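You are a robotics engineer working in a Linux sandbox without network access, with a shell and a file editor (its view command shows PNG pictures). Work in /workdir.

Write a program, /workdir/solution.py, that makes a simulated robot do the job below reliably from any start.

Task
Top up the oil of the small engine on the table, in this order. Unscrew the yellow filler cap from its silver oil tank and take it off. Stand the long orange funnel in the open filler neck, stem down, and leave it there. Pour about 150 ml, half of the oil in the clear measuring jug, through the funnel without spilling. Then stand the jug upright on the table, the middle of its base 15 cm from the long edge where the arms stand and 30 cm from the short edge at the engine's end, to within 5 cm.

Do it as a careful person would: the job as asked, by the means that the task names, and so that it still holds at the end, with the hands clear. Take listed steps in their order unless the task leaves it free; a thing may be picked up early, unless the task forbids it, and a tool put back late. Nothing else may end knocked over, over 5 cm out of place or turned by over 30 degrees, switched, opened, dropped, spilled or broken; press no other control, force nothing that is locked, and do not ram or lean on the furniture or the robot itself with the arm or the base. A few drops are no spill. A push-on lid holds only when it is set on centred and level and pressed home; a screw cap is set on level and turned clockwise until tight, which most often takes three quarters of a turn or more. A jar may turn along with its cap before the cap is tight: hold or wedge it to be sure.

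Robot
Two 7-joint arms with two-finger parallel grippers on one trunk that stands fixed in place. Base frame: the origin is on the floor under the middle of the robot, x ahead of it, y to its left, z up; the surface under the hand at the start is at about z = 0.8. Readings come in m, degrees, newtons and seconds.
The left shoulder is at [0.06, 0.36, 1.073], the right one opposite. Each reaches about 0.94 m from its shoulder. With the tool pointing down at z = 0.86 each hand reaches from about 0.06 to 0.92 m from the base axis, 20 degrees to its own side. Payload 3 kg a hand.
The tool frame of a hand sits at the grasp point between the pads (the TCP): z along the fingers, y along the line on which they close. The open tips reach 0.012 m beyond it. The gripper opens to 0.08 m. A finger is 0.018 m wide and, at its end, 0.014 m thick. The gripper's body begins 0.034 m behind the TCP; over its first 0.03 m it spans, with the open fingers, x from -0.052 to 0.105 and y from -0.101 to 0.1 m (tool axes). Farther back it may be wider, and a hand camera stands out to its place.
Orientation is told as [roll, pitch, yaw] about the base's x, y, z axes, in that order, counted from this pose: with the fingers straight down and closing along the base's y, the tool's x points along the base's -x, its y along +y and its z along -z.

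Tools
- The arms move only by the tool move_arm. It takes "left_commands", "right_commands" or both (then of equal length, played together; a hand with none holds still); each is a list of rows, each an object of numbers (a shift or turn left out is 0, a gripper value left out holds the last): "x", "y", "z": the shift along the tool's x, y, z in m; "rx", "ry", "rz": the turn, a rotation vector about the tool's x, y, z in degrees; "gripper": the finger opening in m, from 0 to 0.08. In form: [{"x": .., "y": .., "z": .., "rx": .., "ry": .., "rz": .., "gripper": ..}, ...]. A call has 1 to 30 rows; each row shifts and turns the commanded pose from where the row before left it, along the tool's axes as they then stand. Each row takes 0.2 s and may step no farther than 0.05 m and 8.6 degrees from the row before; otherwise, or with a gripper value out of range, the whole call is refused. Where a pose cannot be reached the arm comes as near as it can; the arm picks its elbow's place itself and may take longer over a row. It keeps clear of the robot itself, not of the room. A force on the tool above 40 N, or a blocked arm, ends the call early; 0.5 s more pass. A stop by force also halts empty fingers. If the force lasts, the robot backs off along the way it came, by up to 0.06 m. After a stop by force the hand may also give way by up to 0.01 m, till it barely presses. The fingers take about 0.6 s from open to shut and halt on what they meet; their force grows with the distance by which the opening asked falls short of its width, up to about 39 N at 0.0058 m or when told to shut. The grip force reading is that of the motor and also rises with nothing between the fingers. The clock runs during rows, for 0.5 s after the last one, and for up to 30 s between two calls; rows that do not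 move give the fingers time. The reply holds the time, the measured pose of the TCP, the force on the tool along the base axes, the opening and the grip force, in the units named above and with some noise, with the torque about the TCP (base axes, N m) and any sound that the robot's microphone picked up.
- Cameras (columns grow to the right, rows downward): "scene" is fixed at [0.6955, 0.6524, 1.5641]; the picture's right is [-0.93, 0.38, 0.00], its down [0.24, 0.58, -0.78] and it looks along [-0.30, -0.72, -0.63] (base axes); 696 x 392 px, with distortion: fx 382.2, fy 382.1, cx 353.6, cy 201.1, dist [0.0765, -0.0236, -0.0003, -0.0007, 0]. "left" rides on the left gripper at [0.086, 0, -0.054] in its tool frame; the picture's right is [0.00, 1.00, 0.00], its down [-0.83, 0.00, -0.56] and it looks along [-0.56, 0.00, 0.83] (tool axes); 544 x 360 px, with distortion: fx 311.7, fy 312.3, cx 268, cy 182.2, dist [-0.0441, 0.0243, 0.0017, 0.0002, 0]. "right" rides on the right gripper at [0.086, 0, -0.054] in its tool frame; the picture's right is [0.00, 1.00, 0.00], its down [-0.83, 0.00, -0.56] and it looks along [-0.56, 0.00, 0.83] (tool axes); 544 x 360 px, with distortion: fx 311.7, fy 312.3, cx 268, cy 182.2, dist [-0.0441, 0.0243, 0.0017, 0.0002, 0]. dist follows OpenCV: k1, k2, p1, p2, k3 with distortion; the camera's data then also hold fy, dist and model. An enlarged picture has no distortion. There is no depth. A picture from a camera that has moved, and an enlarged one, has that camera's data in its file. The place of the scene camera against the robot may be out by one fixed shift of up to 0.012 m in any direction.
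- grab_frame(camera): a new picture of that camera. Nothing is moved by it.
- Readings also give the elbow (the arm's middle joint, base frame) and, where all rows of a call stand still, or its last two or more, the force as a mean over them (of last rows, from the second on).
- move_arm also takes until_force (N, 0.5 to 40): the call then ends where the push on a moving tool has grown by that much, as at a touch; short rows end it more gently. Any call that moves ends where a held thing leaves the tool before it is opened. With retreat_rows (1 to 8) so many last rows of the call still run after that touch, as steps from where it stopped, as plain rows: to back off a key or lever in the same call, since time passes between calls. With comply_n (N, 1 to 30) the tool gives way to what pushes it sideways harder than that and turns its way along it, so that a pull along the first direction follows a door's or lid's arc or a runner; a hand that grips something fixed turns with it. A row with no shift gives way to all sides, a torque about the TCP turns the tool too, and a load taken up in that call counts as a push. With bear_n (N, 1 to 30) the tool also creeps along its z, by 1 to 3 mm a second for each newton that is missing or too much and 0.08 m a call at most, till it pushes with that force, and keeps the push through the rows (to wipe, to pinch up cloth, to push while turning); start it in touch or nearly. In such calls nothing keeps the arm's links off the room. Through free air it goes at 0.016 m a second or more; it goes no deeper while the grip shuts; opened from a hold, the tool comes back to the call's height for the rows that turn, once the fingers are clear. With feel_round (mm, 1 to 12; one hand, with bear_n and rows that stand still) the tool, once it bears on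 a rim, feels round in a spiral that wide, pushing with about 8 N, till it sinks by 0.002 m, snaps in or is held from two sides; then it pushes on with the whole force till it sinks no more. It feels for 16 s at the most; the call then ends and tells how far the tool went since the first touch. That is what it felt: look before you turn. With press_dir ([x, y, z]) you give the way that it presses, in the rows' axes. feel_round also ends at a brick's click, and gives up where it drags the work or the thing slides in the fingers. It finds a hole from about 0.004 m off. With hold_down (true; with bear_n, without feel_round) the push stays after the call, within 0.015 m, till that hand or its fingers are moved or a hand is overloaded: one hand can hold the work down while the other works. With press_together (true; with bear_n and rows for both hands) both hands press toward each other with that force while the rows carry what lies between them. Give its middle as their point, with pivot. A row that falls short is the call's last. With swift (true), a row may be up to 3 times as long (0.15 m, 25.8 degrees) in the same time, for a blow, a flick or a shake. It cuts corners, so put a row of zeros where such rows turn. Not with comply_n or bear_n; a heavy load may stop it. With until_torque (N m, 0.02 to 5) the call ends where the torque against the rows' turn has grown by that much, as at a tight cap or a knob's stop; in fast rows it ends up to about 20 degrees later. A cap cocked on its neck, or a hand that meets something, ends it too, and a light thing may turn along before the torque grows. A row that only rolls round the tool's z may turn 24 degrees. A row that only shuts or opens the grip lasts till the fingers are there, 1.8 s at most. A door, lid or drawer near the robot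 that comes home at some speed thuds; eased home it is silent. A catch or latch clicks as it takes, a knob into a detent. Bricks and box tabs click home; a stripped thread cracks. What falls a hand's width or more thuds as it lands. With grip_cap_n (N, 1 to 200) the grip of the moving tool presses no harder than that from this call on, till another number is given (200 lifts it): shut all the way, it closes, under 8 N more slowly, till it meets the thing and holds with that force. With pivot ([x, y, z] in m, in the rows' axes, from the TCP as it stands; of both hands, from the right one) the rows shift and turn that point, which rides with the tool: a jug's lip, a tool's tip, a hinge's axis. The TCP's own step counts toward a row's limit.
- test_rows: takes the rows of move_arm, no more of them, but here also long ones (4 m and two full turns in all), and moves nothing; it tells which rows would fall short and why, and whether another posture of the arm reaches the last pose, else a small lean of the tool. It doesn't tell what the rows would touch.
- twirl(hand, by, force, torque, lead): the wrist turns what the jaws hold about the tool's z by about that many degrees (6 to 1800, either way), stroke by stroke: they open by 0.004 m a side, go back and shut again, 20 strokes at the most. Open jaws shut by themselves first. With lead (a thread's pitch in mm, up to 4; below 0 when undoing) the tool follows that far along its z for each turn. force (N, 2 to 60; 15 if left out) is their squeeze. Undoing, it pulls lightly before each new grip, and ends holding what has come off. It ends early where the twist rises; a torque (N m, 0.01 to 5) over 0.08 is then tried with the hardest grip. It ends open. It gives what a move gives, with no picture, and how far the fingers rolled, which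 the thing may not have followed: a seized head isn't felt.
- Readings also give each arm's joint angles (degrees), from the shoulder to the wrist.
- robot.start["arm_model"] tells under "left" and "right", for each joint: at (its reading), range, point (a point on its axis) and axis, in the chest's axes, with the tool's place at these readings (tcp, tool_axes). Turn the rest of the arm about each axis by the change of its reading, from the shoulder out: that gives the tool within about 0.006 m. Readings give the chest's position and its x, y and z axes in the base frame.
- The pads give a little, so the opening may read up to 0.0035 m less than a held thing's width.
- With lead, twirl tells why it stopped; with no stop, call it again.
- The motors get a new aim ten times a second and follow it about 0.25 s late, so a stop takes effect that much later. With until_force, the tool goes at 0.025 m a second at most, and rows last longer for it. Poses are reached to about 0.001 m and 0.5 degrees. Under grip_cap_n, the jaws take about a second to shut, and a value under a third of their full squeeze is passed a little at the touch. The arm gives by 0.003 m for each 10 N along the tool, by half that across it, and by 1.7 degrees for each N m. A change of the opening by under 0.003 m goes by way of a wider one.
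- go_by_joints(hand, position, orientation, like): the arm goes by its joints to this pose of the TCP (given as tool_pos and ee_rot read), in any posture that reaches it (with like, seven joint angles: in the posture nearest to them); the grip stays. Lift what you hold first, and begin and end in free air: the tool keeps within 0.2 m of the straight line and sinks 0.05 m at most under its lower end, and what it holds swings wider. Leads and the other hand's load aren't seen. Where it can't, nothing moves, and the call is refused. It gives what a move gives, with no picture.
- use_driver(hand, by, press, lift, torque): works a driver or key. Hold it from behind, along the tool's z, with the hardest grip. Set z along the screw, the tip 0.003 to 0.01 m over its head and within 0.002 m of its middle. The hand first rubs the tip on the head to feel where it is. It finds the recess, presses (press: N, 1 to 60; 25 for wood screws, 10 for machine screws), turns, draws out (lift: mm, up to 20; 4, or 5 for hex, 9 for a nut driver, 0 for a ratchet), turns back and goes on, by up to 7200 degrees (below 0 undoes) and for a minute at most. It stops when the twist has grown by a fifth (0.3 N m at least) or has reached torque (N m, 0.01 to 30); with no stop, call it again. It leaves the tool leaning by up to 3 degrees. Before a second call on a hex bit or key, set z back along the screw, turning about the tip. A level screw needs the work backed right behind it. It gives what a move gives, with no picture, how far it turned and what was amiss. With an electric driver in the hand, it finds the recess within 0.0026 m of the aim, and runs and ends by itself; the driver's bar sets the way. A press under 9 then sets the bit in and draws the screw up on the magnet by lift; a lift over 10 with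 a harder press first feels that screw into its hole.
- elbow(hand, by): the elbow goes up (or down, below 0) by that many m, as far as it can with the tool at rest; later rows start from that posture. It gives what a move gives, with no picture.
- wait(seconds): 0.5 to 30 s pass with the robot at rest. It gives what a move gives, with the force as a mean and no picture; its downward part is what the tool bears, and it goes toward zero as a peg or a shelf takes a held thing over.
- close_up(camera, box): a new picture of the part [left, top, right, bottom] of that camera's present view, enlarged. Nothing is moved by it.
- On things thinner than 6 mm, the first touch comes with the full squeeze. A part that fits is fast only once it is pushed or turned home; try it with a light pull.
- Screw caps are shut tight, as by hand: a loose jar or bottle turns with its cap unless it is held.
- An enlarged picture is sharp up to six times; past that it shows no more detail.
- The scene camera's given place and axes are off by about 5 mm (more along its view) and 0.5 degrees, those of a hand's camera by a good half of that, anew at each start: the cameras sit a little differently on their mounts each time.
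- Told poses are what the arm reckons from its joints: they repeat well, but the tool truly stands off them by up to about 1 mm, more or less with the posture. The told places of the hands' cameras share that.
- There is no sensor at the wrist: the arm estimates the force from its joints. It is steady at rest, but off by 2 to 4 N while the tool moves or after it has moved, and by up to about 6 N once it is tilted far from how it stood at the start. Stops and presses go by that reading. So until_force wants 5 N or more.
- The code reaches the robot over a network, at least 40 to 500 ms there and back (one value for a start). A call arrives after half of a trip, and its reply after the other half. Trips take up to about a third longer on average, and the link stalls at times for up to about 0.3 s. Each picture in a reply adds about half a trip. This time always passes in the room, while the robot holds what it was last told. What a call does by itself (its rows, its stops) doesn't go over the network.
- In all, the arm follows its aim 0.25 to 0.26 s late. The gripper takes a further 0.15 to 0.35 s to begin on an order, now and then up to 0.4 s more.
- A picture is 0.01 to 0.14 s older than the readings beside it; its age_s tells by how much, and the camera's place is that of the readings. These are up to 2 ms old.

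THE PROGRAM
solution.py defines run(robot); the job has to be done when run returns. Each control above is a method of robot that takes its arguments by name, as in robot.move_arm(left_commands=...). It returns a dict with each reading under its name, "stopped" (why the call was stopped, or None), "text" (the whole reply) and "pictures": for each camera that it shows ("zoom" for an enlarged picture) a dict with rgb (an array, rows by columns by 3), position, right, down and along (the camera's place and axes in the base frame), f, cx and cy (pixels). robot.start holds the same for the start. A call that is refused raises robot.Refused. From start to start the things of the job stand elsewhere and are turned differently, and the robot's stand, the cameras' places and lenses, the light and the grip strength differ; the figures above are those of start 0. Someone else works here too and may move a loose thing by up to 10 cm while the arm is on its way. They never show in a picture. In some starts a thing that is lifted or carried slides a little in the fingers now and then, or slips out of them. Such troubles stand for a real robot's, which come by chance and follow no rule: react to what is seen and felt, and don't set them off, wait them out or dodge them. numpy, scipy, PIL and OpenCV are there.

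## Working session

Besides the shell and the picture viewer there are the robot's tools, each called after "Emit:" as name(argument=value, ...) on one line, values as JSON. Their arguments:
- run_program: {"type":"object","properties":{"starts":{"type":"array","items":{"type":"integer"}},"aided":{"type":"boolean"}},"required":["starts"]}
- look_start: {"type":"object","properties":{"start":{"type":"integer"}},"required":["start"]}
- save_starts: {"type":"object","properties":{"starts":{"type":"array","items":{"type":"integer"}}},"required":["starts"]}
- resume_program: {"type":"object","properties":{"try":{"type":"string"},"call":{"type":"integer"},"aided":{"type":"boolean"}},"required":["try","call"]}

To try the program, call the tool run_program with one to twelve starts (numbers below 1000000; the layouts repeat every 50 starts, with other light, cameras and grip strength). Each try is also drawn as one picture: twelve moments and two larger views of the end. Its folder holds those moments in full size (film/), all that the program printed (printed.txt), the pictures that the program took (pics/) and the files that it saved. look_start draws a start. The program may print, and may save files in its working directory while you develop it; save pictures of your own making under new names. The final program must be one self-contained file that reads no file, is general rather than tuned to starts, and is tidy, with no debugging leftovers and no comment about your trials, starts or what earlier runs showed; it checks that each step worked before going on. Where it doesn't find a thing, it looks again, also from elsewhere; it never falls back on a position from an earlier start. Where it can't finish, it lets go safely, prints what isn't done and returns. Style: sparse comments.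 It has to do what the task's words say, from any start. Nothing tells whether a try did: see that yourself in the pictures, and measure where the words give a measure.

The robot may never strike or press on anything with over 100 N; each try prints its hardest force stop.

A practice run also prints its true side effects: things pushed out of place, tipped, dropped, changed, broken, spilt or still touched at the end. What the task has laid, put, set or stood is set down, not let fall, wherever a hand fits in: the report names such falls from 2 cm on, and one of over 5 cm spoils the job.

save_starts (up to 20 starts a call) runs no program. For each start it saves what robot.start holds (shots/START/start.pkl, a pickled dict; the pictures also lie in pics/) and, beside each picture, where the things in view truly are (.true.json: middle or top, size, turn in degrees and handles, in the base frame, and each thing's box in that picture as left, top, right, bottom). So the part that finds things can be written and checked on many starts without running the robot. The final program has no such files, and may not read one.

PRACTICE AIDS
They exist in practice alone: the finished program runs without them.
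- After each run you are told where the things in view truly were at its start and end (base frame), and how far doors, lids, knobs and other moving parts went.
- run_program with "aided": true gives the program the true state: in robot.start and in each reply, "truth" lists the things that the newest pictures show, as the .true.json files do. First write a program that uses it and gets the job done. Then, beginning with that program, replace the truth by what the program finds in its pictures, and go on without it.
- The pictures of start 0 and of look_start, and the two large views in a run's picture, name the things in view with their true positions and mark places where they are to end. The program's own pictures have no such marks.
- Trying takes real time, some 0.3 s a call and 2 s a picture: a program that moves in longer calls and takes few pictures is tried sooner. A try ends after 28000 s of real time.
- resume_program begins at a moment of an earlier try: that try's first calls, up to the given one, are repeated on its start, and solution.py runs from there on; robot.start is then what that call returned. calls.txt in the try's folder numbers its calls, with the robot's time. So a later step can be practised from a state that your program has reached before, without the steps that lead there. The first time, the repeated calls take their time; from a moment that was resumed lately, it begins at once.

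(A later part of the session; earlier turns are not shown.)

```bash
cd /workdir && cat src/c_view.py
```

```text
# ---------------------------------------------------------------- pictures

class View:
    def __init__(self, picture):
        self.rgb = np.asarray(picture['rgb'])
        self.eye = np.array(picture['position'], float)
        self.pose = pose(self.eye, np.column_stack([picture['right'], picture['down'], picture['along']]))
        self.f = np.array([picture['f'], picture.get('fy') or picture['f']])
        self.centre = np.array([picture['cx'], picture['cy']])
        self.dist = np.zeros(5) if picture.get('dist') is None else np.array(picture['dist'], float)

    def project(self, points):
        local = (np.asarray(points) - self.eye) @ self.pose[:3, :3]
        depth = np.maximum(local[..., 2], 1e-4)
        x, y = np.clip(local[..., 0] / depth, -1.6, 1.6), np.clip(local[..., 1] / depth, -1.6, 1.6)
        k1, k2, p1, p2, k3 = self.dist
        r = x * x + y * y
        gain = 1 + r * (k1 + r * (k2 + r * k3))
        bent = [x * gain + 2 * p1 * x * y + p2 * (r + 2 * x * x), y * gain + p1 * (r + 2 * y * y) + 2 * p2 * x * y]
        return np.stack(bent, -1) * self.f + self.centre

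    def rays(self, pixels):
        flat = (np.asarray(pixels, float).reshape(-1, 1, 2) - self.centre) / self.f
        flat = cv2.undistortPoints(flat, np.eye(3), self.dist)[:, 0]
        return unit(np.c_[flat, np.ones(len(flat))] @ self.pose[:3, :3].T)

    def on_level(self, pixels, z):
        rays = self.rays(pixels)
        return self.eye + rays * ((z - self.eye[2]) / np.minimum(rays[:, 2], -1e-3))[:, None]

    def shows(self, points, margin=2):
        pixels = self.project(points)
        return ((pixels >= margin) & (pixels <= np.array(self.rgb.shape[1::-1]) - 1 - margin)).all(-1)

    def sample(self, image, points):
        pixels = self.project(points)
        return map_coordinates(image, [pixels[..., 1], pixels[..., 0]], float, order=1, mode='nearest')

    def rectify(self, image, grid):
        pixels = self.project(grid).astype(np.float32)
        return cv2.remap(image, pixels[..., 0], pixels[..., 1], cv2.INTER_LINEAR)

    def coloured(self, hue, saturation, value):
        h, s, v = cv2.split(cv2.cvtColor(cv2.GaussianBlur(self.rgb.astype(np.float32) / 255, (0, 0), 0.7),
                                         cv2.COLOR_RGB2HSV))
        return ((h > hue[0]) & (h < hue[1]) & (s > saturation) & (v > value)).astype(np.uint8)

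    def cloth(self):
        return self.coloured((205, 255), 0.3, 0.03)


def level_grid(view, z, cell):
    """Points of the level z under the view, rows along x and columns along y."""
    h, w = view.rgb.shape[:2]
    corners = view.on_level([(0, 0), (w, 0), (0, h), (w, h)], z)
    low, high = np.maximum(corners.min(0), [0.05, -0.95, z]), np.minimum(corners.max(0), [1.15, 0.95, z])
    xs, ys = (np.arange(low[i], max(high[i], low[i] + 0.2), cell) for i in (0, 1))
    return np.stack(np.meshgrid(xs, ys, [z], indexing='ij'), -1)[:, :, 0]


def disc(radius):
    n = math.ceil(radius)
    return (np.hypot(*np.mgrid[-n:n + 1, -n:n + 1]) <= radius).astype(np.float32)


def peaks(score, count, spacing):
    score = score.copy()
    for _ in range(count):
        i, j = np.unravel_index(score.argmax(), score.shape)
        yield i, j, score[i, j]
        score[max(0, i - spacing):i + spacing, max(0, j - spacing):j + spacing] = score.min()


def filled(mask):
    contours, _ = cv2.findContours(cv2.morphologyEx(mask, cv2.MORPH_CLOSE, np.ones((3, 3))),
                                   cv2.RETR_EXTERNAL, cv2.CHAIN_APPROX_SIMPLE)
    return cv2.drawContours(np.zeros_like(mask), contours, -1, 1, cv2.FILLED)


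def settle(misses, limits, scales):
    """Robust Gauss-Newton from zero. misses(x) gives residuals and their weights; x is held to its limits."""
    x = np.zeros(len(limits))
    for scale in scales:
        miss, weight = misses(x)
        slopes = np.array([(misses(x + 0.05 * d)[0] - miss) / 0.05 for d in np.eye(len(x))]).T
        weight = weight / (scale ** 2 + miss ** 2)
        x = x - np.linalg.solve(slopes.T @ (slopes * weight[:, None]) + np.diag(1 / limits ** 2),
                                slopes.T @ (weight * miss) + x / limits ** 2)
    return x


def straight_edge(points):
    """Most of the points lie on the line second = a + b * first; gives a, b and their number."""
    random = np.random.default_rng(0)
    best = np.zeros(len(points), bool)
    for _ in range(150 if len(points) > 30 else 0):
        p, q = points[random.choice(len(points), 2, replace=False)]
        if abs(q[0] - p[0]) > 0.05 and abs(q[1] - p[1]) < 0.6 * abs(q[0] - p[0]):
            near = np.abs(p[1] + (points[:, 0] - p[0]) * (q[1] - p[1]) / (q[0] - p[0]) - points[:, 1]) < 0.003
            best = near if near.sum() > best.sum() else best
    if best.sum() < 30:
        return 0.0, 0.0, 0
    b, a = np.polyfit(*points[best].T, 1)
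    return a, b, best.sum()


def find_corner(view):
    """The table's corner between the arms' long edge and the right end: x across the table, y along it."""
    grid = level_grid(view, TABLE, 0.002)
    mask = cv2.morphologyEx(view.rectify(view.cloth(), grid), cv2.MORPH_OPEN, np.ones((3, 3)))
    count, labels, stats, _ = cv2.connectedComponentsWithStats(mask)
    if count < 2:
        return None
    table = labels == 1 + stats[1:, cv2.CC_STAT_AREA].argmax()
    near = grid[table.argmax(0), np.arange(table.shape[1])][table.any(0)]
    end = grid[np.arange(len(table)), table.argmax(1)][table.any(1)]
    x0, slope, long_run = straight_edge(near[view.shows(near, 8)][:, [1, 0]])
    y0, end_slope, short_run = straight_edge(end[view.shows(end, 8)][:, :2])
    if long_run < 100 or short_run < 50 or abs(slope + end_slope) > 0.07:
        return None
    y = (y0 + end_slope * x0) / (1 - end_slope * slope)
    return pose([x0 + slope * y, y, TABLE], turn(UP, -math.degrees(math.atan(slope))))


class Turned:
    """A plain-coloured thing that is round about the z of its pose; found by its outline."""

    def __init__(self, profile, colour, rings):
        stations, radii = np.array(profile).T
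        self.colour, self.length = colour, stations[-1]
        self.s = np.linspace(0, self.length, rings + 2)
        self.r = np.interp(self.s, stations, radii)
        self.slope = np.gradient(self.r, self.s)

    def mask(self, view):
        """Its colour, with the edge put half way up the step in red less blue."""
        rough, small, large = filled(view.coloured(*self.colour)), np.ones((3, 3)), np.ones((7, 7))
        warmth = cv2.GaussianBlur(view.rgb[..., 0].astype(np.float32) - view.rgb[..., 2], (0, 0), 0.7)
        inside = 2 * warmth > cv2.dilate(warmth, large) + cv2.erode(warmth, large)
        return filled(cv2.erode(rough, small, iterations=3) | cv2.dilate(rough, small) & inside)

    def outline(self, T, eye):
        """Points of the outline as seen from eye, and which of them count."""
        axis = T[:3, 2]
        centres = T[:3, 3] + self.s[:, None] * axis
        along = (centres - eye) @ axis
        away = centres[0] - eye - along[0] * axis
        u, v = unit(away), np.cross(axis, unit(away))
        grazing = np.arccos(np.clip((self.slope * along - self.r) / np.linalg.norm(away), -1, 1))
        points = [centres + self.r[:, None] * (np.cos(grazing)[:, None] * u + side * np.sin(grazing)[:, None] * v)
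                  for side in (1, -1)]
        counts = [np.sin(grazing) > 0.05] * 2
        for i, outward in ((0, -1), (-1, 1)):
            angles = np.linspace(-1, 1, 4 + int(self.r[i] / 0.003))[1:-1]
            angles = angles * grazing[i] if outward * along[i] < 0 else math.pi + angles * (math.pi - grazing[i])
            points.append(centres[i] + self.r[i] * (np.cos(angles)[:, None] * u + np.sin(angles)[:, None] * v))
            counts.append(np.ones(len(angles), bool))
        return np.vstack(points), np.concatenate(counts)

    def fit(self, views, T, slack, lean, anchor=0.0, above=0.0):
        """Fits the pose, held near T: the point at anchor within slack (m) along each axis of the base,
        the turns about its x and y within lean (degrees). Gives also the share of the outline that matches;
        only what is higher than above counts."""
        fields = []
        for view in views:
            mask = self.mask(view)
            fields.append(cv2.GaussianBlur(cv2.distanceTransform(1 - mask, cv2.DIST_L2, 5) - 0.5 * (1 - mask)
                                           - cv2.distanceTransform(mask, cv2.DIST_L2, 5) + 0.5 * mask, (0, 0), 0.8))

        def placed(x):
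            R = T[:3, :3] @ Rotation.from_rotvec([x[3], x[4], 0], degrees=True).as_matrix()
            return pose(T[:3, 3] + x[:3] / 1000 + anchor * (T[:3, 2] - R[:, 2]), R)

        def measure(x):
            P, out = placed(x), []
            for view, field in zip(views, fields):
                points, counts = self.outline(P, view.eye)
                pixel = 1000 * np.linalg.norm(points - view.eye, axis=1) / view.f[0]
                counts &= view.shows(points) & (points[:, 2] > above)
                out.append((view.sample(field, points) * pixel + x[5], counts, pixel))
            return out

        def misses(x):
            miss, seen, _ = map(np.concatenate, zip(*measure(x)))
            return miss, 0.3 * seen

        x = settle(misses, np.r_[1000 * np.array(slack), lean, 0.7], (8, 8, 5, 5, 3, 3, 2, 2, 1, 1, 1, 1))
        return placed(x), min((seen & (np.abs(miss) < 1.2 + pixel)).sum() / max(seen.sum(), 0.5 * len(seen))
                              for miss, seen, pixel in measure(x))


CAP_HIGH = 0.018
CAP_SEAT = TABLE + 0.212
CAP = Turned([(0, 0.0192), (CAP_HIGH, 0.0192)], ((25, 68), 0.55, 0.2), 3)
FUNNEL = Turned([(0, 0.0055), (0.143, 0.0155), (0.215, 0.0335), (0.229, 0.039)], ((9, 43), 0.55, 0.17), 28)


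def find_caps(view, z):
    """Middles of the undersides of all that looks like the cap standing at the level z, best first."""
    cell = 0.002
    grid = level_grid(view, z + CAP_HIGH / 2, cell)
    mask = view.rectify(CAP.mask(view).astype(np.float32), grid)
    inner, outer = disc(0.016 / cell), disc(0.034 / cell)
    outer -= np.pad(disc(0.026 / cell), (len(outer) - len(disc(0.026 / cell))) // 2)
    score = cv2.filter2D(mask, -1, inner / inner.sum()) - cv2.filter2D(mask, -1, outer / outer.sum())
    found = [CAP.fit([view], pose(at_height(grid[i, j], z)), (0.05, 0.05, 1e-4), (0.05, 0.05))
             for i, j, value in peaks(score, 3, 15) if value > 0.55]
    return [T[:3, 3] for T, share in sorted(found, key=lambda f: -f[1]) if share > 0.7]


def lying_funnel(tip, heading):
    """Its pose on the table: z from the tip to the mouth, x upward."""
    return pose(at_height(tip, TABLE + 0.0055), axes(az(heading) + 0.149 * UP, UP))


def orange_patches(view):
    """The larger orange patches, as points of the level where a lying funnel would be."""
    grid = level_grid(view, TABLE + 0.022, 0.002)
    count, labels, stats, _ = cv2.connectedComponentsWithStats(view.rectify(FUNNEL.mask(view), grid))
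    areas = stats[1:, cv2.CC_STAT_AREA]
    return [grid[labels == 1 + i] for i in np.argsort(-areas)[:3] if areas[i] > 450]


def find_lying_funnel(view):
    best, best_share = None, 0.7
    for patch in orange_patches(view):
        middle = patch.mean(0)
        direction = np.linalg.svd(patch - middle, full_matrices=False)[2][0]
        for d in (direction, -direction):
            s = (patch - middle) @ d
            for start in {round(s.min(), 2), round(s.max() - FUNNEL.length - 0.01, 2)}:
                T, share = FUNNEL.fit([view], lying_funnel(middle + start * d, azimuth(d)), (0.05, 0.05, 5e-4), (20, 0.3))
                if share > best_share:
                    best, best_share = T, share
        if best is not None:
            break
    return best


# The jug's pose: the middle of its base, z up its axis, x toward its handle.
JUG_HIGH = 0.144
RIM_ANGLES = np.arange(0, 360, 4.0)
RIM = az(RIM_ANGLES) * (0.0587 + 0.0114 * np.exp(-0.5 * ((RIM_ANGLES - 180) / 12.6) ** 2))[:, None] + JUG_HIGH * UP
RIM_OUT = unit(np.cross(np.roll(RIM, -1, 0) - np.roll(RIM, 1, 0), UP))
RIM_OFFSETS = np.linspace(-0.004, 0.004, 21)
LIP = np.array([-0.071, 0, JUG_HIGH])


def standing_jug(p, heading):
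    return pose(at_height(p, TABLE), turn(UP, heading))


def brightness(view):
    return np.log(cv2.GaussianBlur(view.rgb[..., :2].min(2).astype(np.float32), (0, 0), 0.6) + 15)


def rim_contrast(view, light, T):
    """For each point of the rim: how far a bright line stands out at each of the RIM_OFFSETS from it."""
    offsets = np.linspace(-0.008, 0.008, 41)
    across = view.sample(light, apply(T, RIM[:, None] + RIM_OUT[:, None] * offsets[:, None]))
    contrast = across[:, 10:-10] - np.maximum(across[:, :-20], across[:, 20:])
    return np.clip(contrast, 0, None) * view.shows(apply(T, RIM))[:, None]


def find_jug(view):
    """The standing jug, by the bright line of its rim."""
    cell, light = 0.0015, brightness(view)
    grid = level_grid(view, TABLE + JUG_HIGH, cell)
    flat = cv2.GaussianBlur(view.rectify(light, grid), (0, 0), 0.7)
    ridges = np.minimum(cv2.morphologyEx(flat, cv2.MORPH_TOPHAT, disc(3).astype(np.uint8)), 0.3) * view.shows(grid)
    ring = disc(0.0605 / cell)
    ring -= np.pad(disc(0.057 / cell), (len(ring) - len(disc(0.057 / cell))) // 2)
    score = cv2.filter2D(ridges.astype(np.float32), -1, ring / ring.sum(), borderType=cv2.BORDER_CONSTANT)
    moves = np.c_[RIM_OUT[:, :2], np.cross(RIM, RIM_OUT)[:, 2], (RIM * RIM_OUT).sum(1)]
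    spout = np.abs(RIM_ANGLES - 180) < 18

    def fitted(T, part):
        for _ in range(4):
            strength = rim_contrast(view, light, T)
            miss = RIM_OFFSETS[strength.argmax(1)]
            weight = np.minimum(strength.max(1), 0.2) * part / (1 + (miss / 0.003) ** 2)
            dx, dy, spin, scale = np.linalg.lstsq(moves * weight[:, None], miss * weight, rcond=1e-3)[0]
            T = T @ pose([dx, dy, 0], turn(UP, np.clip(math.degrees(spin), -6, 6)))
        return T, scale

    def spout_evidence(T):
        bulging, plain = (np.minimum(rim_contrast(view, light, P)[:, 4:-4].max(1), 0.25)
                          for P in (T, T @ pose(R=turn(UP, 180))))
        return (bulging - np.roll(plain, len(RIM) // 2))[spout].mean()

    best, best_share = None, 0.7
    for i, j, _ in peaks(score, 3, 20):
        middle = fitted(standing_jug(grid[i, j], 0), np.abs(RIM_ANGLES - 180) > 35)[0][:3, 3]
        T, scale = fitted(max((standing_jug(middle, a) for a in range(0, 360, 6)), key=spout_evidence), 1)
        share = (rim_contrast(view, light, T)[:, 4:-4].max(1) > 0.08).mean()
        if share > best_share and abs(scale) < 0.05 and spout_evidence(T) > 0.06:
            best, best_share = T, share
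    return best


def read_gauge(view, tube):
    """Height of the oil in the sight glass that stands near tube."""
    across = unit(np.cross(UP, tube - view.eye))
    us, zs = np.arange(-0.016, 0.016, 0.0002), TABLE + np.arange(0.072, 0.124, 0.0001)
    grid = at_height(tube, 0) + us[None, :, None] * across + zs[:, None, None] * UP
    red, green, blue = cv2.split(cv2.GaussianBlur(view.rectify(view.rgb.astype(np.float32), grid), (0, 0), 1.5))
    amber = (np.minimum(green, red) - blue) / (red + green + blue + 10)
    foot = np.convolve(amber[:70].mean(0), np.r_[-np.ones(8), np.zeros(9), 0.8 * np.ones(20), np.zeros(9), -np.ones(8)], 'valid')
    middle = foot.argmax() + 27
    column = amber[:, middle - 5:middle + 5].mean(1)
    full, empty = np.median(column[:70]), np.percentile(column, 10)
    if not view.shows(grid[[0, -1], middle]).all() or full - empty < 0.08:
        return None
    low = np.convolve(column < (full + empty) / 2, np.ones(15), 'valid') == 15
    return zs[low.argmax()] if low.any() else None
```

```bash
cd /workdir && cat src/d_things.py
```

```text
class Floor:
    """Where a view shows the bare cloth; what the thing itself hides counts as bare."""
    CELL = 0.004
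    HAND = np.array([[x, y, -0.034] for x in (-0.03, 0, 0.03) for y in np.linspace(-0.1, 0.1, 11)]
                    + [[0.086, y, -0.04] for y in (-0.02, 0, 0.02)])

    def __init__(self, view, thing=None):
        bare = cv2.morphologyEx(view.cloth(), cv2.MORPH_CLOSE, np.ones((3, 3)))
        if thing and thing.pose is not None:
            for centre, radius in zip(apply(thing.pose, thing.balls[:, :3]), thing.balls[:, 3]):
                pixels = radius * view.f[0] / max((centre - view.eye) @ view.pose[:3, 2], 0.1)
                cv2.circle(bare, tuple(map(int, view.project(centre))), int(pixels) + 3, 1, cv2.FILLED)
        grid = level_grid(view, TABLE, self.CELL)
        bare = np.pad(view.rectify(bare, grid) & view.shows(grid), 1)
        self.origin = grid[0, 0, :2] - self.CELL
        self.margins = cv2.distanceTransform(bare, cv2.DIST_L2, 5) * self.CELL

    def margin(self, points):
        return map_coordinates(self.margins, ((points[:, :2] - self.origin) / self.CELL).T, order=1)

    def crowding(self, T):
        """How much of the hand at T would be low over something."""
        points = apply(T, self.HAND)
        return (np.maximum(0, TABLE + 0.08 - points[:, 2]) * (self.margin(points) < 0.005)).sum()


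# ---------------------------------------------------------------- the loose things

class Thing:
    """pose is where it was last seen; grasps, balls and box are in its own frame."""
    pose = floor = None

    def __init__(self, room):
        self.room = room

    def is_at(self, T):
        self.pose = T
        if T is None:
            self.room.drop(self.name)
        else:
            self.room.put(self.name, T, *self.box)

    def handier(self, shoulder):
        """Round which point, how far from it and with which headings to seek a handier place."""
        p = self.pose[:3, 3]
        return p + 0.1 * unit(at_height(shoulder - p, 0)), 0.12, azimuth(self.pose[:3, 2]) + np.array([0, -25, 25])

    def lifts(self):
        """Ways up from where it rests, the best first."""
        return [[moved(self.pose, 0.1 * UP)]]

    def gripped(self, arm):
        """Tells whether the hand has shut on it as planned."""
        return True

    def follow(self):
        """Takes note of a slide in the fingers; tells whether it is still held well."""
        return True


class Cap(Thing):
    name, opening, widths, stand_off = 'cap', 0.058, (0.033, 0.043), 0.1
    balls = np.array([[0, 0, 0.009, 0.022]])
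    box = [0, 0, 0], [0, 0, 0], 0.022
    grasps = [pose([0, 0, 0.014], turn(UP, yaw) @ TOOL_DOWN) for yaw in (0, 45, -45, 90)]

    @staticmethod
    def resting(p, heading):
        return pose(at_height(p, TABLE), turn(UP, heading))

    @staticmethod
    def find(view):
        found = find_caps(view, TABLE)
        return pose(found[0]) if found else None


class Funnel(Thing):
    name, opening, widths, stand_off = 'funnel', 0.048, (0.025, 0.035), 0.16
    balls = np.array([[0, 0, s, r + 0.005] for s, r in zip(FUNNEL.s[1::2], FUNNEL.r[1::2])])
    box = [0, 0, 0.03], [0, 0, 0.21], 0.04
    grasps = [backed(pose([0, 0, 0.13], turn(UP, roll) @ axes(-X, -UP)), 0.003) for roll in (20, 0, -20)]
    resting = staticmethod(lying_funnel)
    find = staticmethod(find_lying_funnel)


GRIP_ANGLE = 34


def wall_grasp(round_by=0.0, up_mm=0.0, twist=0.0):
    """One finger inside and one outside the jug's wall, beside the handle; or as it is after a slide."""
    pinch = pose([0.0557, 0, 0.114], turn(Y, 3.4) @ axes(-UP, Y))
    return pose(R=turn(UP, GRIP_ANGLE + round_by)) @ backed(pinch, up_mm / 1000) @ pose(R=turn(Y, twist))


class Scale:
    """The jug's printed scale as the holding hand's camera sees it; tells how the jug slides in the fingers."""

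    def __init__(self, arm):
        self.arm, self.slide = arm, np.zeros(3)
        angles, heights = (a.ravel() for a in np.meshgrid(np.arange(60, 130, 1.2), np.arange(0.03, 0.136, 0.0015)))
        self.points = az(angles) * (0.0502 + 0.0594 * heights)[:, None] + heights[:, None] * UP
        self.first = self.ink(arm.view())
        ink = self.sample(self.first, [self.slide])[0]
        self.middle = (angles * ink).sum() / (ink.sum() + 1e-6)

    @staticmethod
    def ink(view):
        return np.clip(cv2.morphologyEx(brightness(view), cv2.MORPH_BLACKHAT, disc(7).astype(np.uint8)) - 0.2, 0, 0.4)

    def sample(self, image, slides):
        lens = self.arm.lens
        to_lens = lens.pose @ inv(self.arm.mount)
        points = np.array([apply(to_lens @ inv(wall_grasp(*slide)), self.points) for slide in slides])
        return lens.sample(image, points)

    def follow(self):
        now = self.ink(self.arm.view())
        slides = np.array(list(itertools.product(range(-9, 10, 3), range(-3, 43, 3), range(-15, 16, 3))))
        nearby = np.array(list(itertools.product(range(-2, 3), repeat=3)))
        for blur, finer in ((6, 1.2), (3, 0.4), (1.5, 0)):
            wanted = self.sample(cv2.GaussianBlur(self.first, (0, 0), blur), [np.zeros(3)])[0]
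            seen = self.sample(cv2.GaussianBlur(now, (0, 0), blur), slides)
            match = unit(seen - seen.mean(1, keepdims=True) + 1e-9) @ unit(wanted - wanted.mean() + 1e-9)
            slide = slides[match.argmax()]
            slides = slide + finer * nearby
        if match.max() > 0.45 and np.abs(slide - self.slide).max() > 0.7:
            self.slide, self.arm.held = slide, inv(wall_grasp(*slide))
        return match.max() > 0.45 and np.abs(slide).max() < 12


class Jug(Thing):
    name, opening, widths, stand_off = 'jug', 0.035, (0.0012, 0.007), 0.13
    balls = np.array([[0, 0, 0.03, 0.058], [0, 0, 0.075, 0.062], [0, 0, 0.125, 0.072],
                      [0.085, 0, 0.06, 0.025], [0.085, 0, 0.11, 0.025]])
    box = [0, 0, 0], [0.03, 0, 0.085], 0.08
    grasps = [wall_grasp()]
    resting = staticmethod(standing_jug)
    find = staticmethod(find_jug)

    def handier(self, shoulder):
        middle, heading = self.pose[:3, 3], azimuth(self.pose[:3, 0])
        return middle, 0.12, sorted(range(-45, 181, 45), key=lambda h: abs(wrap(h - heading)))

    def lifts(self):
        """Leaning onto the outer finger, its own weight wedges it between the pads."""
        edge = self.pose @ pose(0.05 * az(GRIP_ANGLE))
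        leaning = [edge @ pose(R=turn(az(GRIP_ANGLE + 90), lean)) @ inv(edge) @ self.pose for lean in (22, 12, 0)]
        return [[moved(T, 0.015 * UP), moved(T, 0.1 * UP)] for T in leaning]

    def gripped(self, arm):
        self.scale = Scale(arm)
        return abs(self.scale.middle - 90) < 11

    def follow(self):
        return self.scale.follow()


def tilted_jug(lip, heading, tilt):
    R = turn(UP, heading) @ turn(Y, -tilt)
    return pose(lip - R @ LIP, R)


def outflow(tilts, onset, poured):
    """Oil (ml) that has left the jug after rows at these tilts, if it starts to run at the tilt onset."""
    for tilt in np.repeat(tilts, 4):
        over = np.clip(tilt - onset, 0, 25)
        poured += 0.05 * 5.19 * (max(0.0, 21.83 * over - 0.426 * over ** 2 - poured) / 30) ** 1.76
    return poured
```

```bash
cd /workdir && cat src/e_job.py
```

```text
# ---------------------------------------------------------------- the job

NECK_TOP = TABLE + 0.227
FUNNEL_SEAT = TABLE + 0.152
SIGHT_GLASS = np.array([-0.063, 0.0355, -0.12])
ML_PER_M = 10400
WANTED = 150
ONSET = 59.85
EASY, HARD = 4.0, 5.0


class Job:
    def __init__(self, robot):
        state = dict(robot.start)
        self.room = Room()
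        self.left, self.right = (Arm(robot, state, self.room, name) for name in ('left', 'right'))
        self.left.other, self.right.other = self.right, self.left
        self.cap, self.funnel, self.jug = Cap(self.room), Funnel(self.room), Jug(self.room)
        self.neck = self.goal = self.goal_floor = None
        self.posts = []
        self.poured, self.level_before = 0.0, None

    # Looking about.

    def overviews(self):
        for x, y in ((0, 0), (-0.07, -0.17), (0.04, 0.17)):
            for ahead, target in ((0.38, 0.38), (0.52, 0.75)):
                for arm in (self.right, self.left):
                    eye = np.array([ahead + x, 0.25 * arm.side + y, TABLE + 0.62])
                    sight = [eye], np.array([target + x, eye[1], TABLE]), [X + UP]
                    if arm.look_from(*sight) or arm.other.park() and arm.look_from(*sight):
                        yield arm.view()

    def search(self, find, name):
        for view in self.overviews():
            found = find(view)
            if found is not None:
                return found
        raise Failed(f'the {name} is not to be seen')

    def look_down(self, target, height=0.5):
        """Brings a hand's camera over the target; gives the arm."""
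        for arm in (self.right, self.left):
            out = unit(at_height(target - arm.shoulder, 0))
            eyes = [target + height * UP - back * out for back in (0.04, 0.14, 0.24)]
            if arm.other.park() and arm.look_from(eyes, target, [out + UP]):
                return arm
        raise Failed('no camera gets over the place')

    def look_at(self, thing):
        """Finds the thing on the table anew, and the floor round it."""
        for _ in range(3):
            if thing.pose is None:
                thing.is_at(self.search(thing.find, thing.name))
            view = self.look_down(at_height(apply(thing.pose, thing.balls[:, :3]).mean(0), TABLE)).view()
            thing.is_at(thing.find(view))
            if thing.pose is not None:
                thing.floor = Floor(view, thing)
                return
        raise Failed(f'the {thing.name} is not to be seen')

    def survey(self):
        self.room.put('engine', pose(), [0.55, -2, 0], [2, 2, TABLE + 0.4])
        corner, caps = None, []
        for count, view in enumerate(self.overviews(), 1):
            corner = find_corner(view) if corner is None else corner
            for thing in (self.jug, self.funnel):
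                if thing.pose is None:
                    thing.is_at(thing.find(view))
            caps += find_caps(view, CAP_SEAT)
            while count >= 4 and caps and self.neck is None:
                self.neck = self.seated_cap(caps.pop(0))
            if corner is not None and self.neck is not None:
                break
        else:
            raise Failed('the filler cap is not to be seen' if self.neck is None else "the table's corner is not to be seen")
        self.goal = apply(corner, [0.15, 0.3, 0])
        base = pose(at_height(self.neck, TABLE))
        self.room.put('engine', base, [0.07, -0.25, 0], [0.3, 0.12, 0.39])
        self.room.put('tank', base, [-0.1, -0.28, 0], [0.07, 0.08, 0.2])
        self.room.put('neck', base, [0, 0, 0], [0, 0, 0.21], 0.02)
        self.right.park()
        self.posts = [self.take_post(sides) for sides in ((145, 135, 155), (95, 105))]
        self.left.park()

    def seated_cap(self, guess):
        """The middle of the cap's underside if it sits on the neck near guess, by an enlarged picture."""
        T, share = CAP.fit([self.look_down(guess, 0.36).zoom(guess, 0.12)], pose(guess), (0.02, 0.02, 1e-4), (0.05, 0.05))
        return T[:3, 3] if share > 0.75 and apart(T[:3, 3], guess) < 0.025 else None

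    def take_post(self, sides):
        """A pose from which the left camera watches the neck, and where the neck seems to be from there."""
        eyes = [self.neck + reach * az(side) + 0.09 * UP for side in sides for reach in (0.36, 0.3)]
        if self.left.look_from(eyes, self.neck, [UP, -UP]):
            T, share = CAP.fit([self.left.zoom(self.neck, 0.1)], pose(self.neck), (0.008, 0.008, 0.008), (0.05, 0.05))
            if share > 0.7:
                return self.left.aim, T[:3, 3]
        raise Failed('the filler neck cannot be watched')

    def watch(self, post, target, span):
        T, seeming = post
        if gap(self.left.aim, T)[0] > 1e-4 and not self.left.go([T]):
            return None
        view = self.left.zoom(target, span)
        view.eye += self.neck - seeming
        return view

    # Picking up and setting down.

    def places(self, thing, floor, wish, reach, headings):
        """Resting poses near the wish, those nearest and with most room first."""
        steps = np.linspace(-reach, reach, 9)
        found = []
        for dx, dy, heading in itertools.product(steps, steps, headings):
            T = thing.resting(wish + [dx, dy, 0], heading)
            centres = apply(T, thing.balls[:, :3])
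            margin = np.minimum(floor.margin(centres), self.room.distance(centres, ('table', 'clutter', thing.name)))
            if math.hypot(dx, dy) <= reach:
                found.append((math.hypot(dx, dy) + 10 * max(0, 0.02 - (margin - thing.balls[:, 3]).min()), T))
        return [T for _, T in sorted(found, key=lambda f: f[0])]

    def plan(self, arm, thing, T, ways):
        """The easiest grasp of the thing resting at T, with one of the ways on from it: effort, grasp, tool's way."""
        crowding = [thing.floor.crowding(T @ grasp) for grasp in thing.grasps]
        plans = [(grasp, [backed(T @ grasp, thing.stand_off)] + [P @ grasp for P in (T, moved(T, 0.1 * UP), *way)])
                 for grasp, c in zip(thing.grasps, crowding) if c < min(crowding) + 0.03 for way in ways]
        return min(((arm.effort(way, (*ON_TABLE, thing.name)), grasp, way) for grasp, way in plans),
                   key=lambda plan: plan[0])

    def take(self, arm, thing, grasp, way):
        """Looks once more from near by, grips the thing and lifts it; tells whether it holds it."""
        arm.open(thing.opening)
        if not arm.go(way, (*ON_TABLE, thing.name)):
            return False
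        expected = thing.pose
        thing.is_at(thing.find(arm.view()))
        if thing.pose is not None and (np.array(gap(expected, thing.pose)) < (0.03, 15)).all():
            T = thing.pose @ grasp
            if (arm.line(backed(T, thing.stand_off), backed(T, 0.07), step=0.02) and arm.line(T, until_force=8)
                    and arm.shut_on(thing, inv(grasp)) and thing.gripped(arm)):
                return self.lift(arm, way[3:])
            arm.open(thing.opening)
            arm.line(backed(arm.aim, thing.stand_off), step=0.02)
        return False

    def lift(self, arm, onward):
        """A thing that has slid too far in the fingers is put back."""
        thing = arm.thing
        self.room.drop(thing.name)
        lifts = [[arm.carrying(T) for T in lift] for lift in thing.lifts()]
        strains = [min(50, arm.strain_on(lift + onward, ON_TABLE)) + 1.5 * i for i, lift in enumerate(lifts)]
        arm.line(*lifts[np.argmin(strains) if min(strains) < 50 else -1], step=0.015)
        if not thing.follow():
            self.put_back(arm)
        return arm.thing is not None

    def set_down(self, arm, places, floor):
        """Sets what the hand holds on one of the places; the earlier ones are preferred."""
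        thing = arm.thing

        def way(place):
            T = arm.carrying(place)
            height = max(min(0.1, 0.04 + apart(arm.aim[:3, 3], T[:3, 3])), arm.aim[2, 3] - T[2, 3])
            return [moved(T, height * UP), moved(T, 0.04 * UP), T]

        thing.follow()
        costs = [min(50, arm.strain_on(way(T), ON_TABLE)) + 10 * floor.crowding(arm.carrying(T)) + i / 20
                 for i, T in enumerate(places)]
        for tries, i in enumerate(np.argsort(costs)[:4]):
            if tries:
                arm.shift(0.1 * UP, step=0.02)
            if arm.line(*way(places[i])[:2], step=0.025, angle=6):
                thing.follow()
                T = arm.carrying(places[i])
                arm.line(moved(T, 0.022 * UP), step=0.01, angle=3)
                arm.line(moved(T, -0.022 * UP), step=0.0015, until_force=7)
                if arm.pose()[2, 3] < T[2, 3] + 0.008:
                    break
        thing.is_at(arm.pose() @ arm.held)
        arm.open(thing.opening)
        arm.line(backed(arm.aim, thing.stand_off), step=0.02)

    def put_back(self, arm):
        thing = arm.thing
        arm.other.park()
        if thing is self.funnel:
            T = arm.carrying(thing.pose)
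            arm.go([moved(T, 0.2 * UP), T], ON_TABLE)
        self.set_down(arm, [thing.pose], thing.floor)

    def recover(self):
        """After a drop: the hand opens and rises, and the thing counts as lost."""
        for arm in (self.left, self.right):
            if arm.thing:
                print(f'The {arm.thing.name} slipped out of the hand.')
                arm.thing.is_at(None)
                arm.open(0.08)
                clear = backed(arm.aim, 0.08)
                arm.line(clear, moved(clear, max(0, TABLE + 0.3 - clear[2, 3]) * UP), step=0.02)

    def fetch(self, thing, ways):
        """Lifts the thing with the right hand. One that rests awkwardly is first moved."""
        for tries in range(8):
            self.look_at(thing)
            self.left.park()
            effort, grasp, way = self.plan(self.right, thing, thing.pose, ways)
            if effort > (EASY if tries == 0 else HARD) and self.move_aside(thing, ways):
                continue
            self.left.park()
            if effort < math.inf and self.take(self.right, thing, grasp, way):
                return
        raise Failed(f'the {thing.name} cannot be picked up')

    def move_aside(self, thing, ways):
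        """Has either hand move the thing to where the right one can use it; tells whether it tried."""
        self.right.park()
        places = self.places(thing, thing.floor, *thing.handier(self.right.shoulder))
        good = (T for T in places[:40] if self.plan(self.right, thing, T, ways[:2])[0] < EASY - 1)
        options = [(*self.plan(arm, thing, thing.pose, [[moved(T, 0.1 * UP), T]]), arm, T)
                   for T in itertools.islice(good, 8) for arm in (self.right, self.left)]
        costs = [effort + i / 10 + 10 * thing.floor.crowding(way[-1]) for i, (effort, _, way, _, _) in enumerate(options)]
        if min(costs, default=math.inf) == math.inf:
            return False
        _, grasp, way, arm, T = options[np.argmin(costs)]
        if self.take(arm, thing, grasp, way):
            self.set_down(arm, [T], thing.floor)
        return True

    # The cap.

    def take_cap_off(self):
        wish = at_height(self.neck, TABLE) + [-0.14, 0.16, 0]
        floor = Floor(self.look_down(wish).view())
        places = [T for T in self.places(self.cap, floor, wish, 0.12, (0, 45, -45)) if apart(T[:3, 3], self.goal) > 0.17][:90]
        for _ in range(4):
            try:
                if self.unscrew():
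                    self.right.shift([-0.08, 0, 0.05])
                    self.set_down(self.right, places, floor)
            except Dropped:
                self.recover()
            if self.seated_cap(self.neck) is None:
                return self.clear_goal(places, floor)
        raise Failed('the cap does not come off')

    def clear_goal(self, places, floor):
        """A fallen cap is taken out of the jug's way."""
        for _ in range(3):
            if self.cap.pose is not None:
                return
            self.cap.is_at(Cap.find(self.look_down(self.goal).view()))
            if self.cap.pose is not None and apart(self.cap.pose[:3, 3], self.goal) < 0.15:
                try:
                    self.fetch(self.cap, [[]])
                    self.set_down(self.right, places, floor)
                except (Dropped, Failed):
                    self.recover()

    def unscrew(self):
        """Tells whether the hand has lifted the cap off."""
        arm = self.right

        def hold(yaw, rise=0.0):
            return pose(self.neck + (0.012 + rise) * UP, turn(UP, yaw) @ turn(Y, -15) @ TOOL_DOWN)

        arm.open(Cap.opening)
        if not arm.go([backed(hold(0), Cap.stand_off), hold(-30), hold(30)], AT_ENGINE):
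            return False
        T, share = CAP.fit([arm.view()], pose(self.neck), (0.01, 0.01, 1e-4), (0.05, 0.05))
        if share > 0.7:
            self.neck = at_height(T[:3, 3], CAP_SEAT)
        if arm.line(backed(hold(-30), 0.04), step=0.02) and arm.line(hold(-30), until_force=8):
            for _ in range(16):
                if not arm.shut_on(self.cap, inv(hold(0)) @ pose(self.neck)):
                    break
                across = arm.aim[:3, 1]
                self.neck = self.neck + across * (across @ (arm.pose() - arm.aim)[:3, 3])
                arm.line(hold(30))
                level = arm.pose()[2, 3]
                arm.line(hold(30, 0.004))
                if arm.pose()[2, 3] > level + 0.002 and arm.line(hold(30, 0.04), step=0.01, until_force=12):
                    return True
                arm.line(hold(30))
                arm.open(Cap.opening)
                arm.line(hold(-30))
        arm.open(Cap.opening)
        arm.line(backed(arm.aim, Cap.stand_off))
        return False

    # The funnel.

    def stand_funnel(self):
        for _ in range(7):
            if self.funnel.pose is None and self.funnel_stands():
                self.left.park()
                return
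            try:
                self.fetch(self.funnel, [[]])
                self.right.shift(0.1 * UP)
                if not self.insert():
                    self.put_back(self.right)
            except Dropped:
                self.recover()
        raise Failed('the funnel does not stand in the neck')

    def see_funnel(self, T, posts, slack, lean, anchor):
        """Its pose near T as the left camera sees it from the posts, or None."""
        posts = sorted(posts, key=lambda post: gap(self.left.aim, post[0])[0])
        views = [self.watch(post, apply(T, [0, 0, 0.115]), 0.3) for post in posts]
        if not all(views):
            return None
        T, share = FUNNEL.fit(views, T, (slack, slack, 0.02), (lean, lean), anchor, NECK_TOP + 0.005)
        return T if share > 0.55 else None

    def seated_funnel(self, known=None):
        """Its pose if it stands in the neck, or None. Where its lean is known, one view will do."""
        depth = NECK_TOP - FUNNEL_SEAT
        if known is None:
            T = self.see_funnel(pose(at_height(self.neck, FUNNEL_SEAT)), self.posts, 0.002, 8, depth)
        else:
            T = self.see_funnel(known, self.posts[:1], 0.002, 1.5, depth)
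        seated = T is not None and apart(apply(T, [0, 0, depth]), self.neck) < 0.008 and T[2, 3] < FUNNEL_SEAT + 0.012
        return T if seated else None

    def funnel_stands(self):
        self.funnel.is_at(self.seated_funnel(self.funnel.pose))
        return self.funnel.pose is not None

    def insert(self):
        """Tells whether it has let go of the funnel in the neck."""
        arm = self.right

        def upright(heading, z, aside=(0, 0, 0)):
            R = axes(az(heading), -UP)
            R = turn_onto(R @ arm.held[:3, 2], UP) @ R
            return pose(at_height(self.neck + aside, z) - R @ arm.held[:3, 3], R)

        def way(heading):
            return [upright(heading, NECK_TOP + 0.08, -0.1 * X), upright(heading, NECK_TOP + 0.04),
                    upright(heading, FUNNEL_SEAT)]

        heading = min((55, 45, 65, 35), key=lambda h: arm.effort(way(h), AT_ENGINE) + abs(h - 55) / 20)
        if not arm.go(way(heading), AT_ENGINE):
            return False
        for _ in range(4):
            arm.line(upright(heading, NECK_TOP + 0.04), step=0.02)
            seen = self.see_funnel(arm.pose() @ arm.held, self.posts, 0.01, 8, 0.13)
            if seen is None:
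                break
            arm.held = inv(arm.aim) @ seen
            arm.line(upright(heading, NECK_TOP + 0.015), step=0.015)
            if arm.line(upright(heading, FUNNEL_SEAT + 0.015), step=0.005, until_force=8):
                arm.line(upright(heading, FUNNEL_SEAT - 0.025), step=0.002, until_force=7)
            if self.seated_funnel() is not None:
                arm.open(0.07)
                self.funnel.is_at(None)
                clear = backed(arm.aim, 0.09)
                arm.line(clear, step=0.015)
                arm.line(moved(clear, [-0.08, 0, 0.13]))
                return True
        arm.line(*way(heading)[1::-1], step=0.02)
        return False

    # The jug.

    def pouring(self, heading, tilt, aside=(0, 0, 0)):
        """The jug's pose with its lip over the funnel; the less it tilts, the higher it has to be."""
        z = FUNNEL_SEAT + FUNNEL.length + 0.034 + 0.0022 * max(0, 60 - tilt)
        return tilted_jug(at_height(self.neck, z) + 0.01 * az(heading) + aside, heading, tilt)

    def pouring_way(self, heading, rest):
        """From upright beside the engine to its rest over the funnel, and on to the steepest tilt."""
        return [tilted_jug(self.neck + [-0.33, 0.1, 0.14], heading, 0), self.pouring(heading, rest - 6, 0.15 * az(135)),
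                self.pouring(heading, rest), self.pouring(heading, 76)]

    def pour_oil(self):
        arm, near = self.right, (*ON_TABLE, 'jug')
        styles = [(heading, rest) for rest in (48, 54) for heading in (45, 55, 35)]
        styles = [style for style in styles
                  if arm.effort([T @ Jug.grasps[0] for T in self.pouring_way(*style)], near) < HARD][:3]
        if not styles:
            raise Failed('the jug cannot be brought over the funnel')
        for _ in range(4):
            if self.funnel.pose is None:
                self.stand_funnel()
            self.goal_floor = Floor(self.look_down(self.goal).view(), self.jug)
            try:
                self.fetch(self.jug, [self.pouring_way(*style) for style in styles])
                self.pour(*min(styles, key=lambda style: arm.strain_on(map(arm.carrying, self.pouring_way(*style)), near)))
                if self.poured > WANTED - 15:
                    return
                self.put_back(arm)
            except Dropped:
                self.recover()
        raise Failed(f'only {self.poured:.0f} ml have been poured')

    def pour(self, heading, rest):
        """Takes the jug over the funnel, pours if all is well there, and brings it back upright."""
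        arm, reached = self.right, []
        for T, step, angle in zip(self.pouring_way(heading, rest), (0.025, 0.015, 0.015), (5, 2.5, 2.5)):
            if not arm.line(arm.carrying(T), step=step, angle=angle):
                break
            reached.append(T)
            if not self.jug.follow():
                break
        else:
            self.dose(heading, rest)
        self.left.park()
        for T in reached[1::-1]:
            self.jug.follow()
            arm.line(arm.carrying(T), step=0.02, angle=4)

    def gauge(self):
        tube = self.neck + SIGHT_GLASS
        view = self.watch(self.posts[0], tube, 0.1)
        return view and read_gauge(view, tube)

    def dose(self, heading, rest):
        """Pours in portions; the sight glass tells what each one gave."""
        arm, onset = self.right, ONSET

        def pulse(tilt):
            ramp = np.linspace(rest, tilt, 8)
            return np.r_[ramp[1:], np.full(14, tilt), ramp[-2::-1]]

        if not self.poured:
            self.level_before = self.gauge()
        for share in (0.65, 1, 1, 1):
            held = arm.held
            if self.poured > WANTED - 8 or not (self.funnel_stands() and self.jug.follow()):
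                return
            onset = onset if arm.held is held else ONSET
            target = self.poured + share * (WANTED - self.poured)
            tilts = pulse(min(np.arange(55, 76, 0.1), key=lambda t: abs(outflow(pulse(t), onset, self.poured) - target)))
            lean = at_height(apply(self.funnel.pose, [0, 0, FUNNEL.length]) - self.neck, 0)
            arm.line(*(arm.carrying(self.pouring(heading, t, lean * min(1, (t - rest) / (60 - rest)))) for t in tilts))
            arm.call('wait', seconds=1.5)
            level = self.gauge()
            if level and self.level_before:
                gained = (level - self.level_before) * ML_PER_M
                onset = min(onset + np.arange(-6, 6, 0.1), key=lambda o: abs(outflow(tilts, o, self.poured) - gained))
            self.poured = outflow(tilts, onset, self.poured)

    def stand_jug(self):
        places = self.places(self.jug, self.goal_floor, self.goal, 0.016, (45, 25, 65, 0, 90, -25, 115, -50))[:48]
        for _ in range(4):
            try:
                if not self.right.thing:
                    self.fetch(self.jug, [[moved(T, 0.1 * UP), T] for T in places[:8]])
                self.set_down(self.right, places, self.goal_floor)
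            except Dropped:
                self.recover()
            self.look_at(self.jug)
            if apart(self.jug.pose[:3, 3], self.goal) < 0.034:
                return
        raise Failed('the jug does not stand on its place')

    def withdraw(self):
        for arm in (self.left, self.right):
            try:
                if arm.thing:
                    self.put_back(arm)
            except Dropped:
                self.recover()
            arm.park()


def run(robot):
    job = Job(robot)
    steps = [('finding the engine', job.survey), ('taking the cap off', job.take_cap_off),
             ('standing the funnel in the neck', job.stand_funnel), ('pouring the oil', job.pour_oil),
             ('standing the jug on its place', job.stand_jug)]
    for i, (_, step) in enumerate(steps):
        try:
            step()
        except (Failed, robot.Refused) as why:
            print(f"Not done ({why}): {', '.join(name for name, _ in steps[i:])}.")
            break
    job.withdraw()
```

```bash
cd /workdir && cat dev/hooks.py dev/log.py dev/edit.py dev/score.py; ./build.sh dev 1 0 && time python3 dev/smoke.py 0 1 3 12
```

```text
# ---- dev hooks
import pickle
np.set_printoptions(precision=4,suppress=True,linewidth=200)
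NOFLOW=__NOFLOW__
TR={}; LOG=[]
def _truth(o):
    t=o.get('truth')
    if t is None: return {}
    return {x['name']:x for x in (t['things'] if isinstance(t,dict) else t)}
class Spy:
    def __init__(s,r): s._r=r; s.start=r.start; s.Refused=r.Refused; s.t=0; s.n=0; s.st=dict(r.start); s.tag=''; s.job=None
    def __getattr__(s,name):
        f=getattr(s._r,name)
        def g(**k):
            s.n+=1
            try: o=f(**k)
            except s._r.Refused as e:
                print('  REFUSED',s.n,name,str(e)[:150]); raise
            s.t=o.get('time',s.t); s.st.update(o); tr=_truth(o); TR.update(tr)
            if o.get('stopped') and not ('until_force' in k and 'force on the tool chan' in o['stopped']): print('  stop',s.n,round(s.t,1),s.tag,name,o['stopped'][:160])
            if 'sound' in o.get('text','').lower() or 'heard' in o.get('text','').lower(): print('  snd',s.n,[l for l in o['text'].split('\n') if 'sound' in l.lower() or 'heard' in l.lower()])
            e=dict(n=s.n,name=name,tag=s.tag,args=k,truth=tr,st={a:b for a,b in s.st.items() if a not in('pictures','arm_model','truth','text')},text=o.get('text'))
            if name in('grab_frame','close_up'): e['pic']=list(o['pictures'].values())[0]
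            if s.job: e['held']=s.job.right.held; e['neck']=s.job.neck; e['aim']=s.job.right.aim
            LOG.append(e)
            return o
        return g
SPY=None
def _wrap(cls,name,show=None):
    f=getattr(cls,name)
    def g(self,*a,**k):
        old=SPY.tag; SPY.tag=name; n0=SPY.n
        if isinstance(self,Job): SPY.job=self
        try: r=f(self,*a,**k)
        finally: SPY.tag=old
        if show: print(f'{n0}-{SPY.n} t={SPY.t:.0f} {name}',show(self,r,*a))
        return r
    setattr(cls,name,g)
def _p(T): return None if T is None else (T[:3,3].round(4),round(azimuth(T[:3,0] if T[2,2]>0.9 else T[:3,2])))
_wrap(Job,'survey')
_wrap(Job,'unscrew',lambda j,r:r)
_wrap(Job,'take',lambda j,r,arm,th,*a:(r,arm.name,th.name,arm.width))
_wrap(Job,'set_down')
_wrap(Job,'move_aside')
_sf=Job.see_funnel
def _s(self,T,*a):
    old=SPY.tag; SPY.tag='see_funnel'; r=_sf(self,T,*a); SPY.tag=old
    if r is None or gap(r,T)[0]>0.008 or gap(r,T)[1]>3: print('  see_funnel',SPY.n,old,r is not None and (((r[:3,3]-T[:3,3])*1000).round().tolist(),round(math.degrees(math.acos(min(1,r[2,2]))),1)))
    return r
Job.see_funnel=_s
_wrap(Job,'insert',lambda j,r:r)
for _n in('gauge','look_at','seated_cap','take_post','dose','stand_jug','pour_oil','take_cap_off','stand_funnel'): _wrap(Job,_n)
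_fo=Scale.follow
def _f(self):
    s0=self.slide; r=_fo(self)
    if not r or self.slide is not s0: print('  slide',SPY.n,SPY.tag,r,self.slide)
    return r
Scale.follow=_f
_gr=Jug.gripped
def _g(self,arm):
    r=_gr(self,arm); print('  scale',round(self.scale.middle,1)); return r
Jug.gripped=_g
_ga=Job.gauge
def _gg(self):
    r=_ga(self)
    if not NOFLOW: print('  gauge',SPY.n,round(SPY.t),r,round(self.poured,1))
    return r
Job.gauge=_gg
if NOFLOW:
    def _dose(self,heading,rest):
        print('gauge',heading,rest,self.gauge(),self.funnel_stands(),self.jug.follow()); self.right.call('wait',seconds=5); self.right.view(); self.poured=150
    Job.dose=_dose
_line=Arm.line
def _l(self,*way,**k):
    r=_line(self,*way,**k)
    if not r and 'until_force' not in k: print('  short',SPY.n,SPY.tag,self.name,np.round(gap(self.pose(),way[-1]),3),self.read('joint angles'))
    if self.thing and PEEK and 'until_force' not in k and SPY.tag!='unscrew': self.view()
    return r
Arm.line=_l
PEEK=__PEEK__
_run=run
def run(robot):
    global SPY
    SPY=Spy(robot)
    try: _run(SPY)
    finally:
        print('end',SPY.n,SPY.t,'poured',SPY.job.poured)
        if __SAVE__: pickle.dump(LOG,open('log.pkl','wb'))
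exec(open('/workdir/dev/lib.py').read())
def LG(run): return {e['n']:e for e in L(glob.glob(f'/workdir/runs/{run}/log.pkl')[0])}
def show(run,a,b,h='right'):
    g=LG(run)
    for n in range(a,b+1):
        e=g.get(n)
        if e: s=e['st']; print(n,e['name'],e['tag'],round(s['time'],1),s[h+'_tool_pos'],s[h+'_ee_rot'],s[h+'_joint angles'],'el',s[h+'_elbow'],'F',s[h+'_force'],s[h+'_opening'],(s['stopped'] or '')[:40])
def inhand(run):
    g=LG(run); prev={}
    for n,e in g.items():
        s=e['st']
        for name in ('oil filler cap','long funnel','measuring jug'):
            t=e['truth'].get(name)
            if not t: continue
            c=np.array(t['centre'])
            for h in ('left','right'):
                T=pose(s[h+'_tool_pos'],Rotation.from_euler('xyz',s[h+'_ee_rot'],True).as_matrix()@TOOL_DOWN)
                if s[h+'_grip_force']>10 and np.linalg.norm(c-T[:3,3])<0.12:
                    loc=apply(inv(T),c)*1000
                    if (h,name) in prev and (np.abs(prev[h,name]-loc).max()<2.5 or e['tag']=='unscrew'): break
                    prev[h,name]=loc; print(n,round(s['time']),e['tag'],h,name,loc.round(0),'yaw-rel',round(wrap(t['yaw']-azimuth(T[:3,0]))),'tilt',t.get('tilt'),'tool',round(math.degrees(math.acos(-T[2,2]))),'w',s[h+'_opening']); break
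            else:
                if name in prev and np.linalg.norm(prev[name]-c)>0.003: print(n,round(s['time']),e['tag'],'   free',name,c,t['yaw'],t.get('tilt'))
                prev[name]=c
import re
def sub(path,a,b,n=1):
    s=open(path).read(); assert s.count(a)>=1,(path,a); assert n!=1 or s.count(a)==1,(path,a,s.count(a)); open(path,'w').write(s.replace(a,b))
def block(path,start,end,new):
    s=open(path).read(); i=s.index(start); j=s.index(end,i+1) if end else len(s); open(path,'w').write(s[:i]+new+s[j:])
exec(open('/workdir/dev/log.py').read())
import sys
def jug_true(t): return np.array(t['centre'])-0.0155*az(t['yaw']),t['yaw']
items=[]
for n in ST:
    d=D(n)
    for k in ('A','B','C','D','jug','jugpre','fun','cap','funpre'):
        if k in d: items.append((f'011/{n}/{k}',View(d[k]),d['truth']['measuring jug'],k in('jug','jugpre')))
for r in sorted(glob.glob('/workdir/runs/01[3-9]*/log.pkl')+glob.glob('/workdir/runs/02*/log.pkl')):
    for e in L(r):
        if e['name']=='grab_frame' and 'measuring jug' in e['truth'] and e['tag'] in('take','look_at','survey') and e['truth']['measuring jug']['centre'][2]<0.875:
            items.append((f"{r.split('/')[3]}/{e['n']}",View(e['pic']),e['truth']['measuring jug'],False))
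ok=miss=0; errs=[]; t0=time.time()
for name,v,t,_ in items:
    p,yaw=jug_true(t); vis=v.shows(apply(standing_jug(p,yaw),RIM)).mean(); T=find_jug(v)
    if T is None:
        if vis>0.98: print('miss',name); miss+=1
    else:
        e=(apart(T[:3,3],p)*1000,abs(wrap(azimuth(T[:3,0])-yaw))); errs.append(e); ok+=1
        if e[0]>10 or e[1]>4: print('bad',name,np.round(e,1),round(vis,2))
print(len(items),ok,miss,np.percentile(errs,[50,95,100],axis=0).T,time.time()-t0)
1460 solution.py
   set right cap [ 0.53 -0.04  0.8 ] 0
   plan funnel [0.479  0.18   0.8055] -152 0.3
   plan jug [0.3402 0.0979 0.8   ] 122 0.8
   set right jug [ 0.325 -0.15   0.8  ] 0
0 [ 0.7   -0.17   1.012] moves 25 5.6
   set right cap [ 0.59 -0.13  0.8 ] -45
   plan funnel [0.479  0.03   0.8055] -152 0.4
   plan jug [ 0.3847 -0.2217  0.8   ] -100 inf
   set left jug [ 0.3847 -0.2217  0.8   ] -45
   plan jug [ 0.3847 -0.2217  0.8   ] -45 1.4
   set right jug [ 0.325 -0.3    0.8  ] 0
1 [ 0.7   -0.32   1.012] moves 34 10.5
   set right cap [0.69 0.05 0.8 ] -45
   plan funnel [0.579  0.18   0.8055] -152 inf
   set left funnel [0.5097 0.1079 0.8055] 28
   plan funnel [0.5097 0.1079 0.8055] -152 1.1
   plan jug [ 0.4977 -0.0209  0.8   ] 145 1.0
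   set right jug [ 0.425 -0.154  0.8  ] 45
3 [ 0.8   -0.17   1.012] moves 31 8.7
   set right cap [0.59 0.12 0.8 ] -45
   plan funnel [0.479  0.28   0.8055] -152 inf
   set left funnel [0.4242 0.1963 0.8055] 28
   plan funnel [0.4242 0.1963 0.8055] -152 0.3
   plan jug [0.318 0.059 0.8  ] -15 3.6
   set right jug [ 0.321 -0.05   0.8  ] 45
12 [ 0.7   -0.07   1.012] moves 32 8.7
real	0m33.976s
user	0m33.385s
sys	0m0.177s
```

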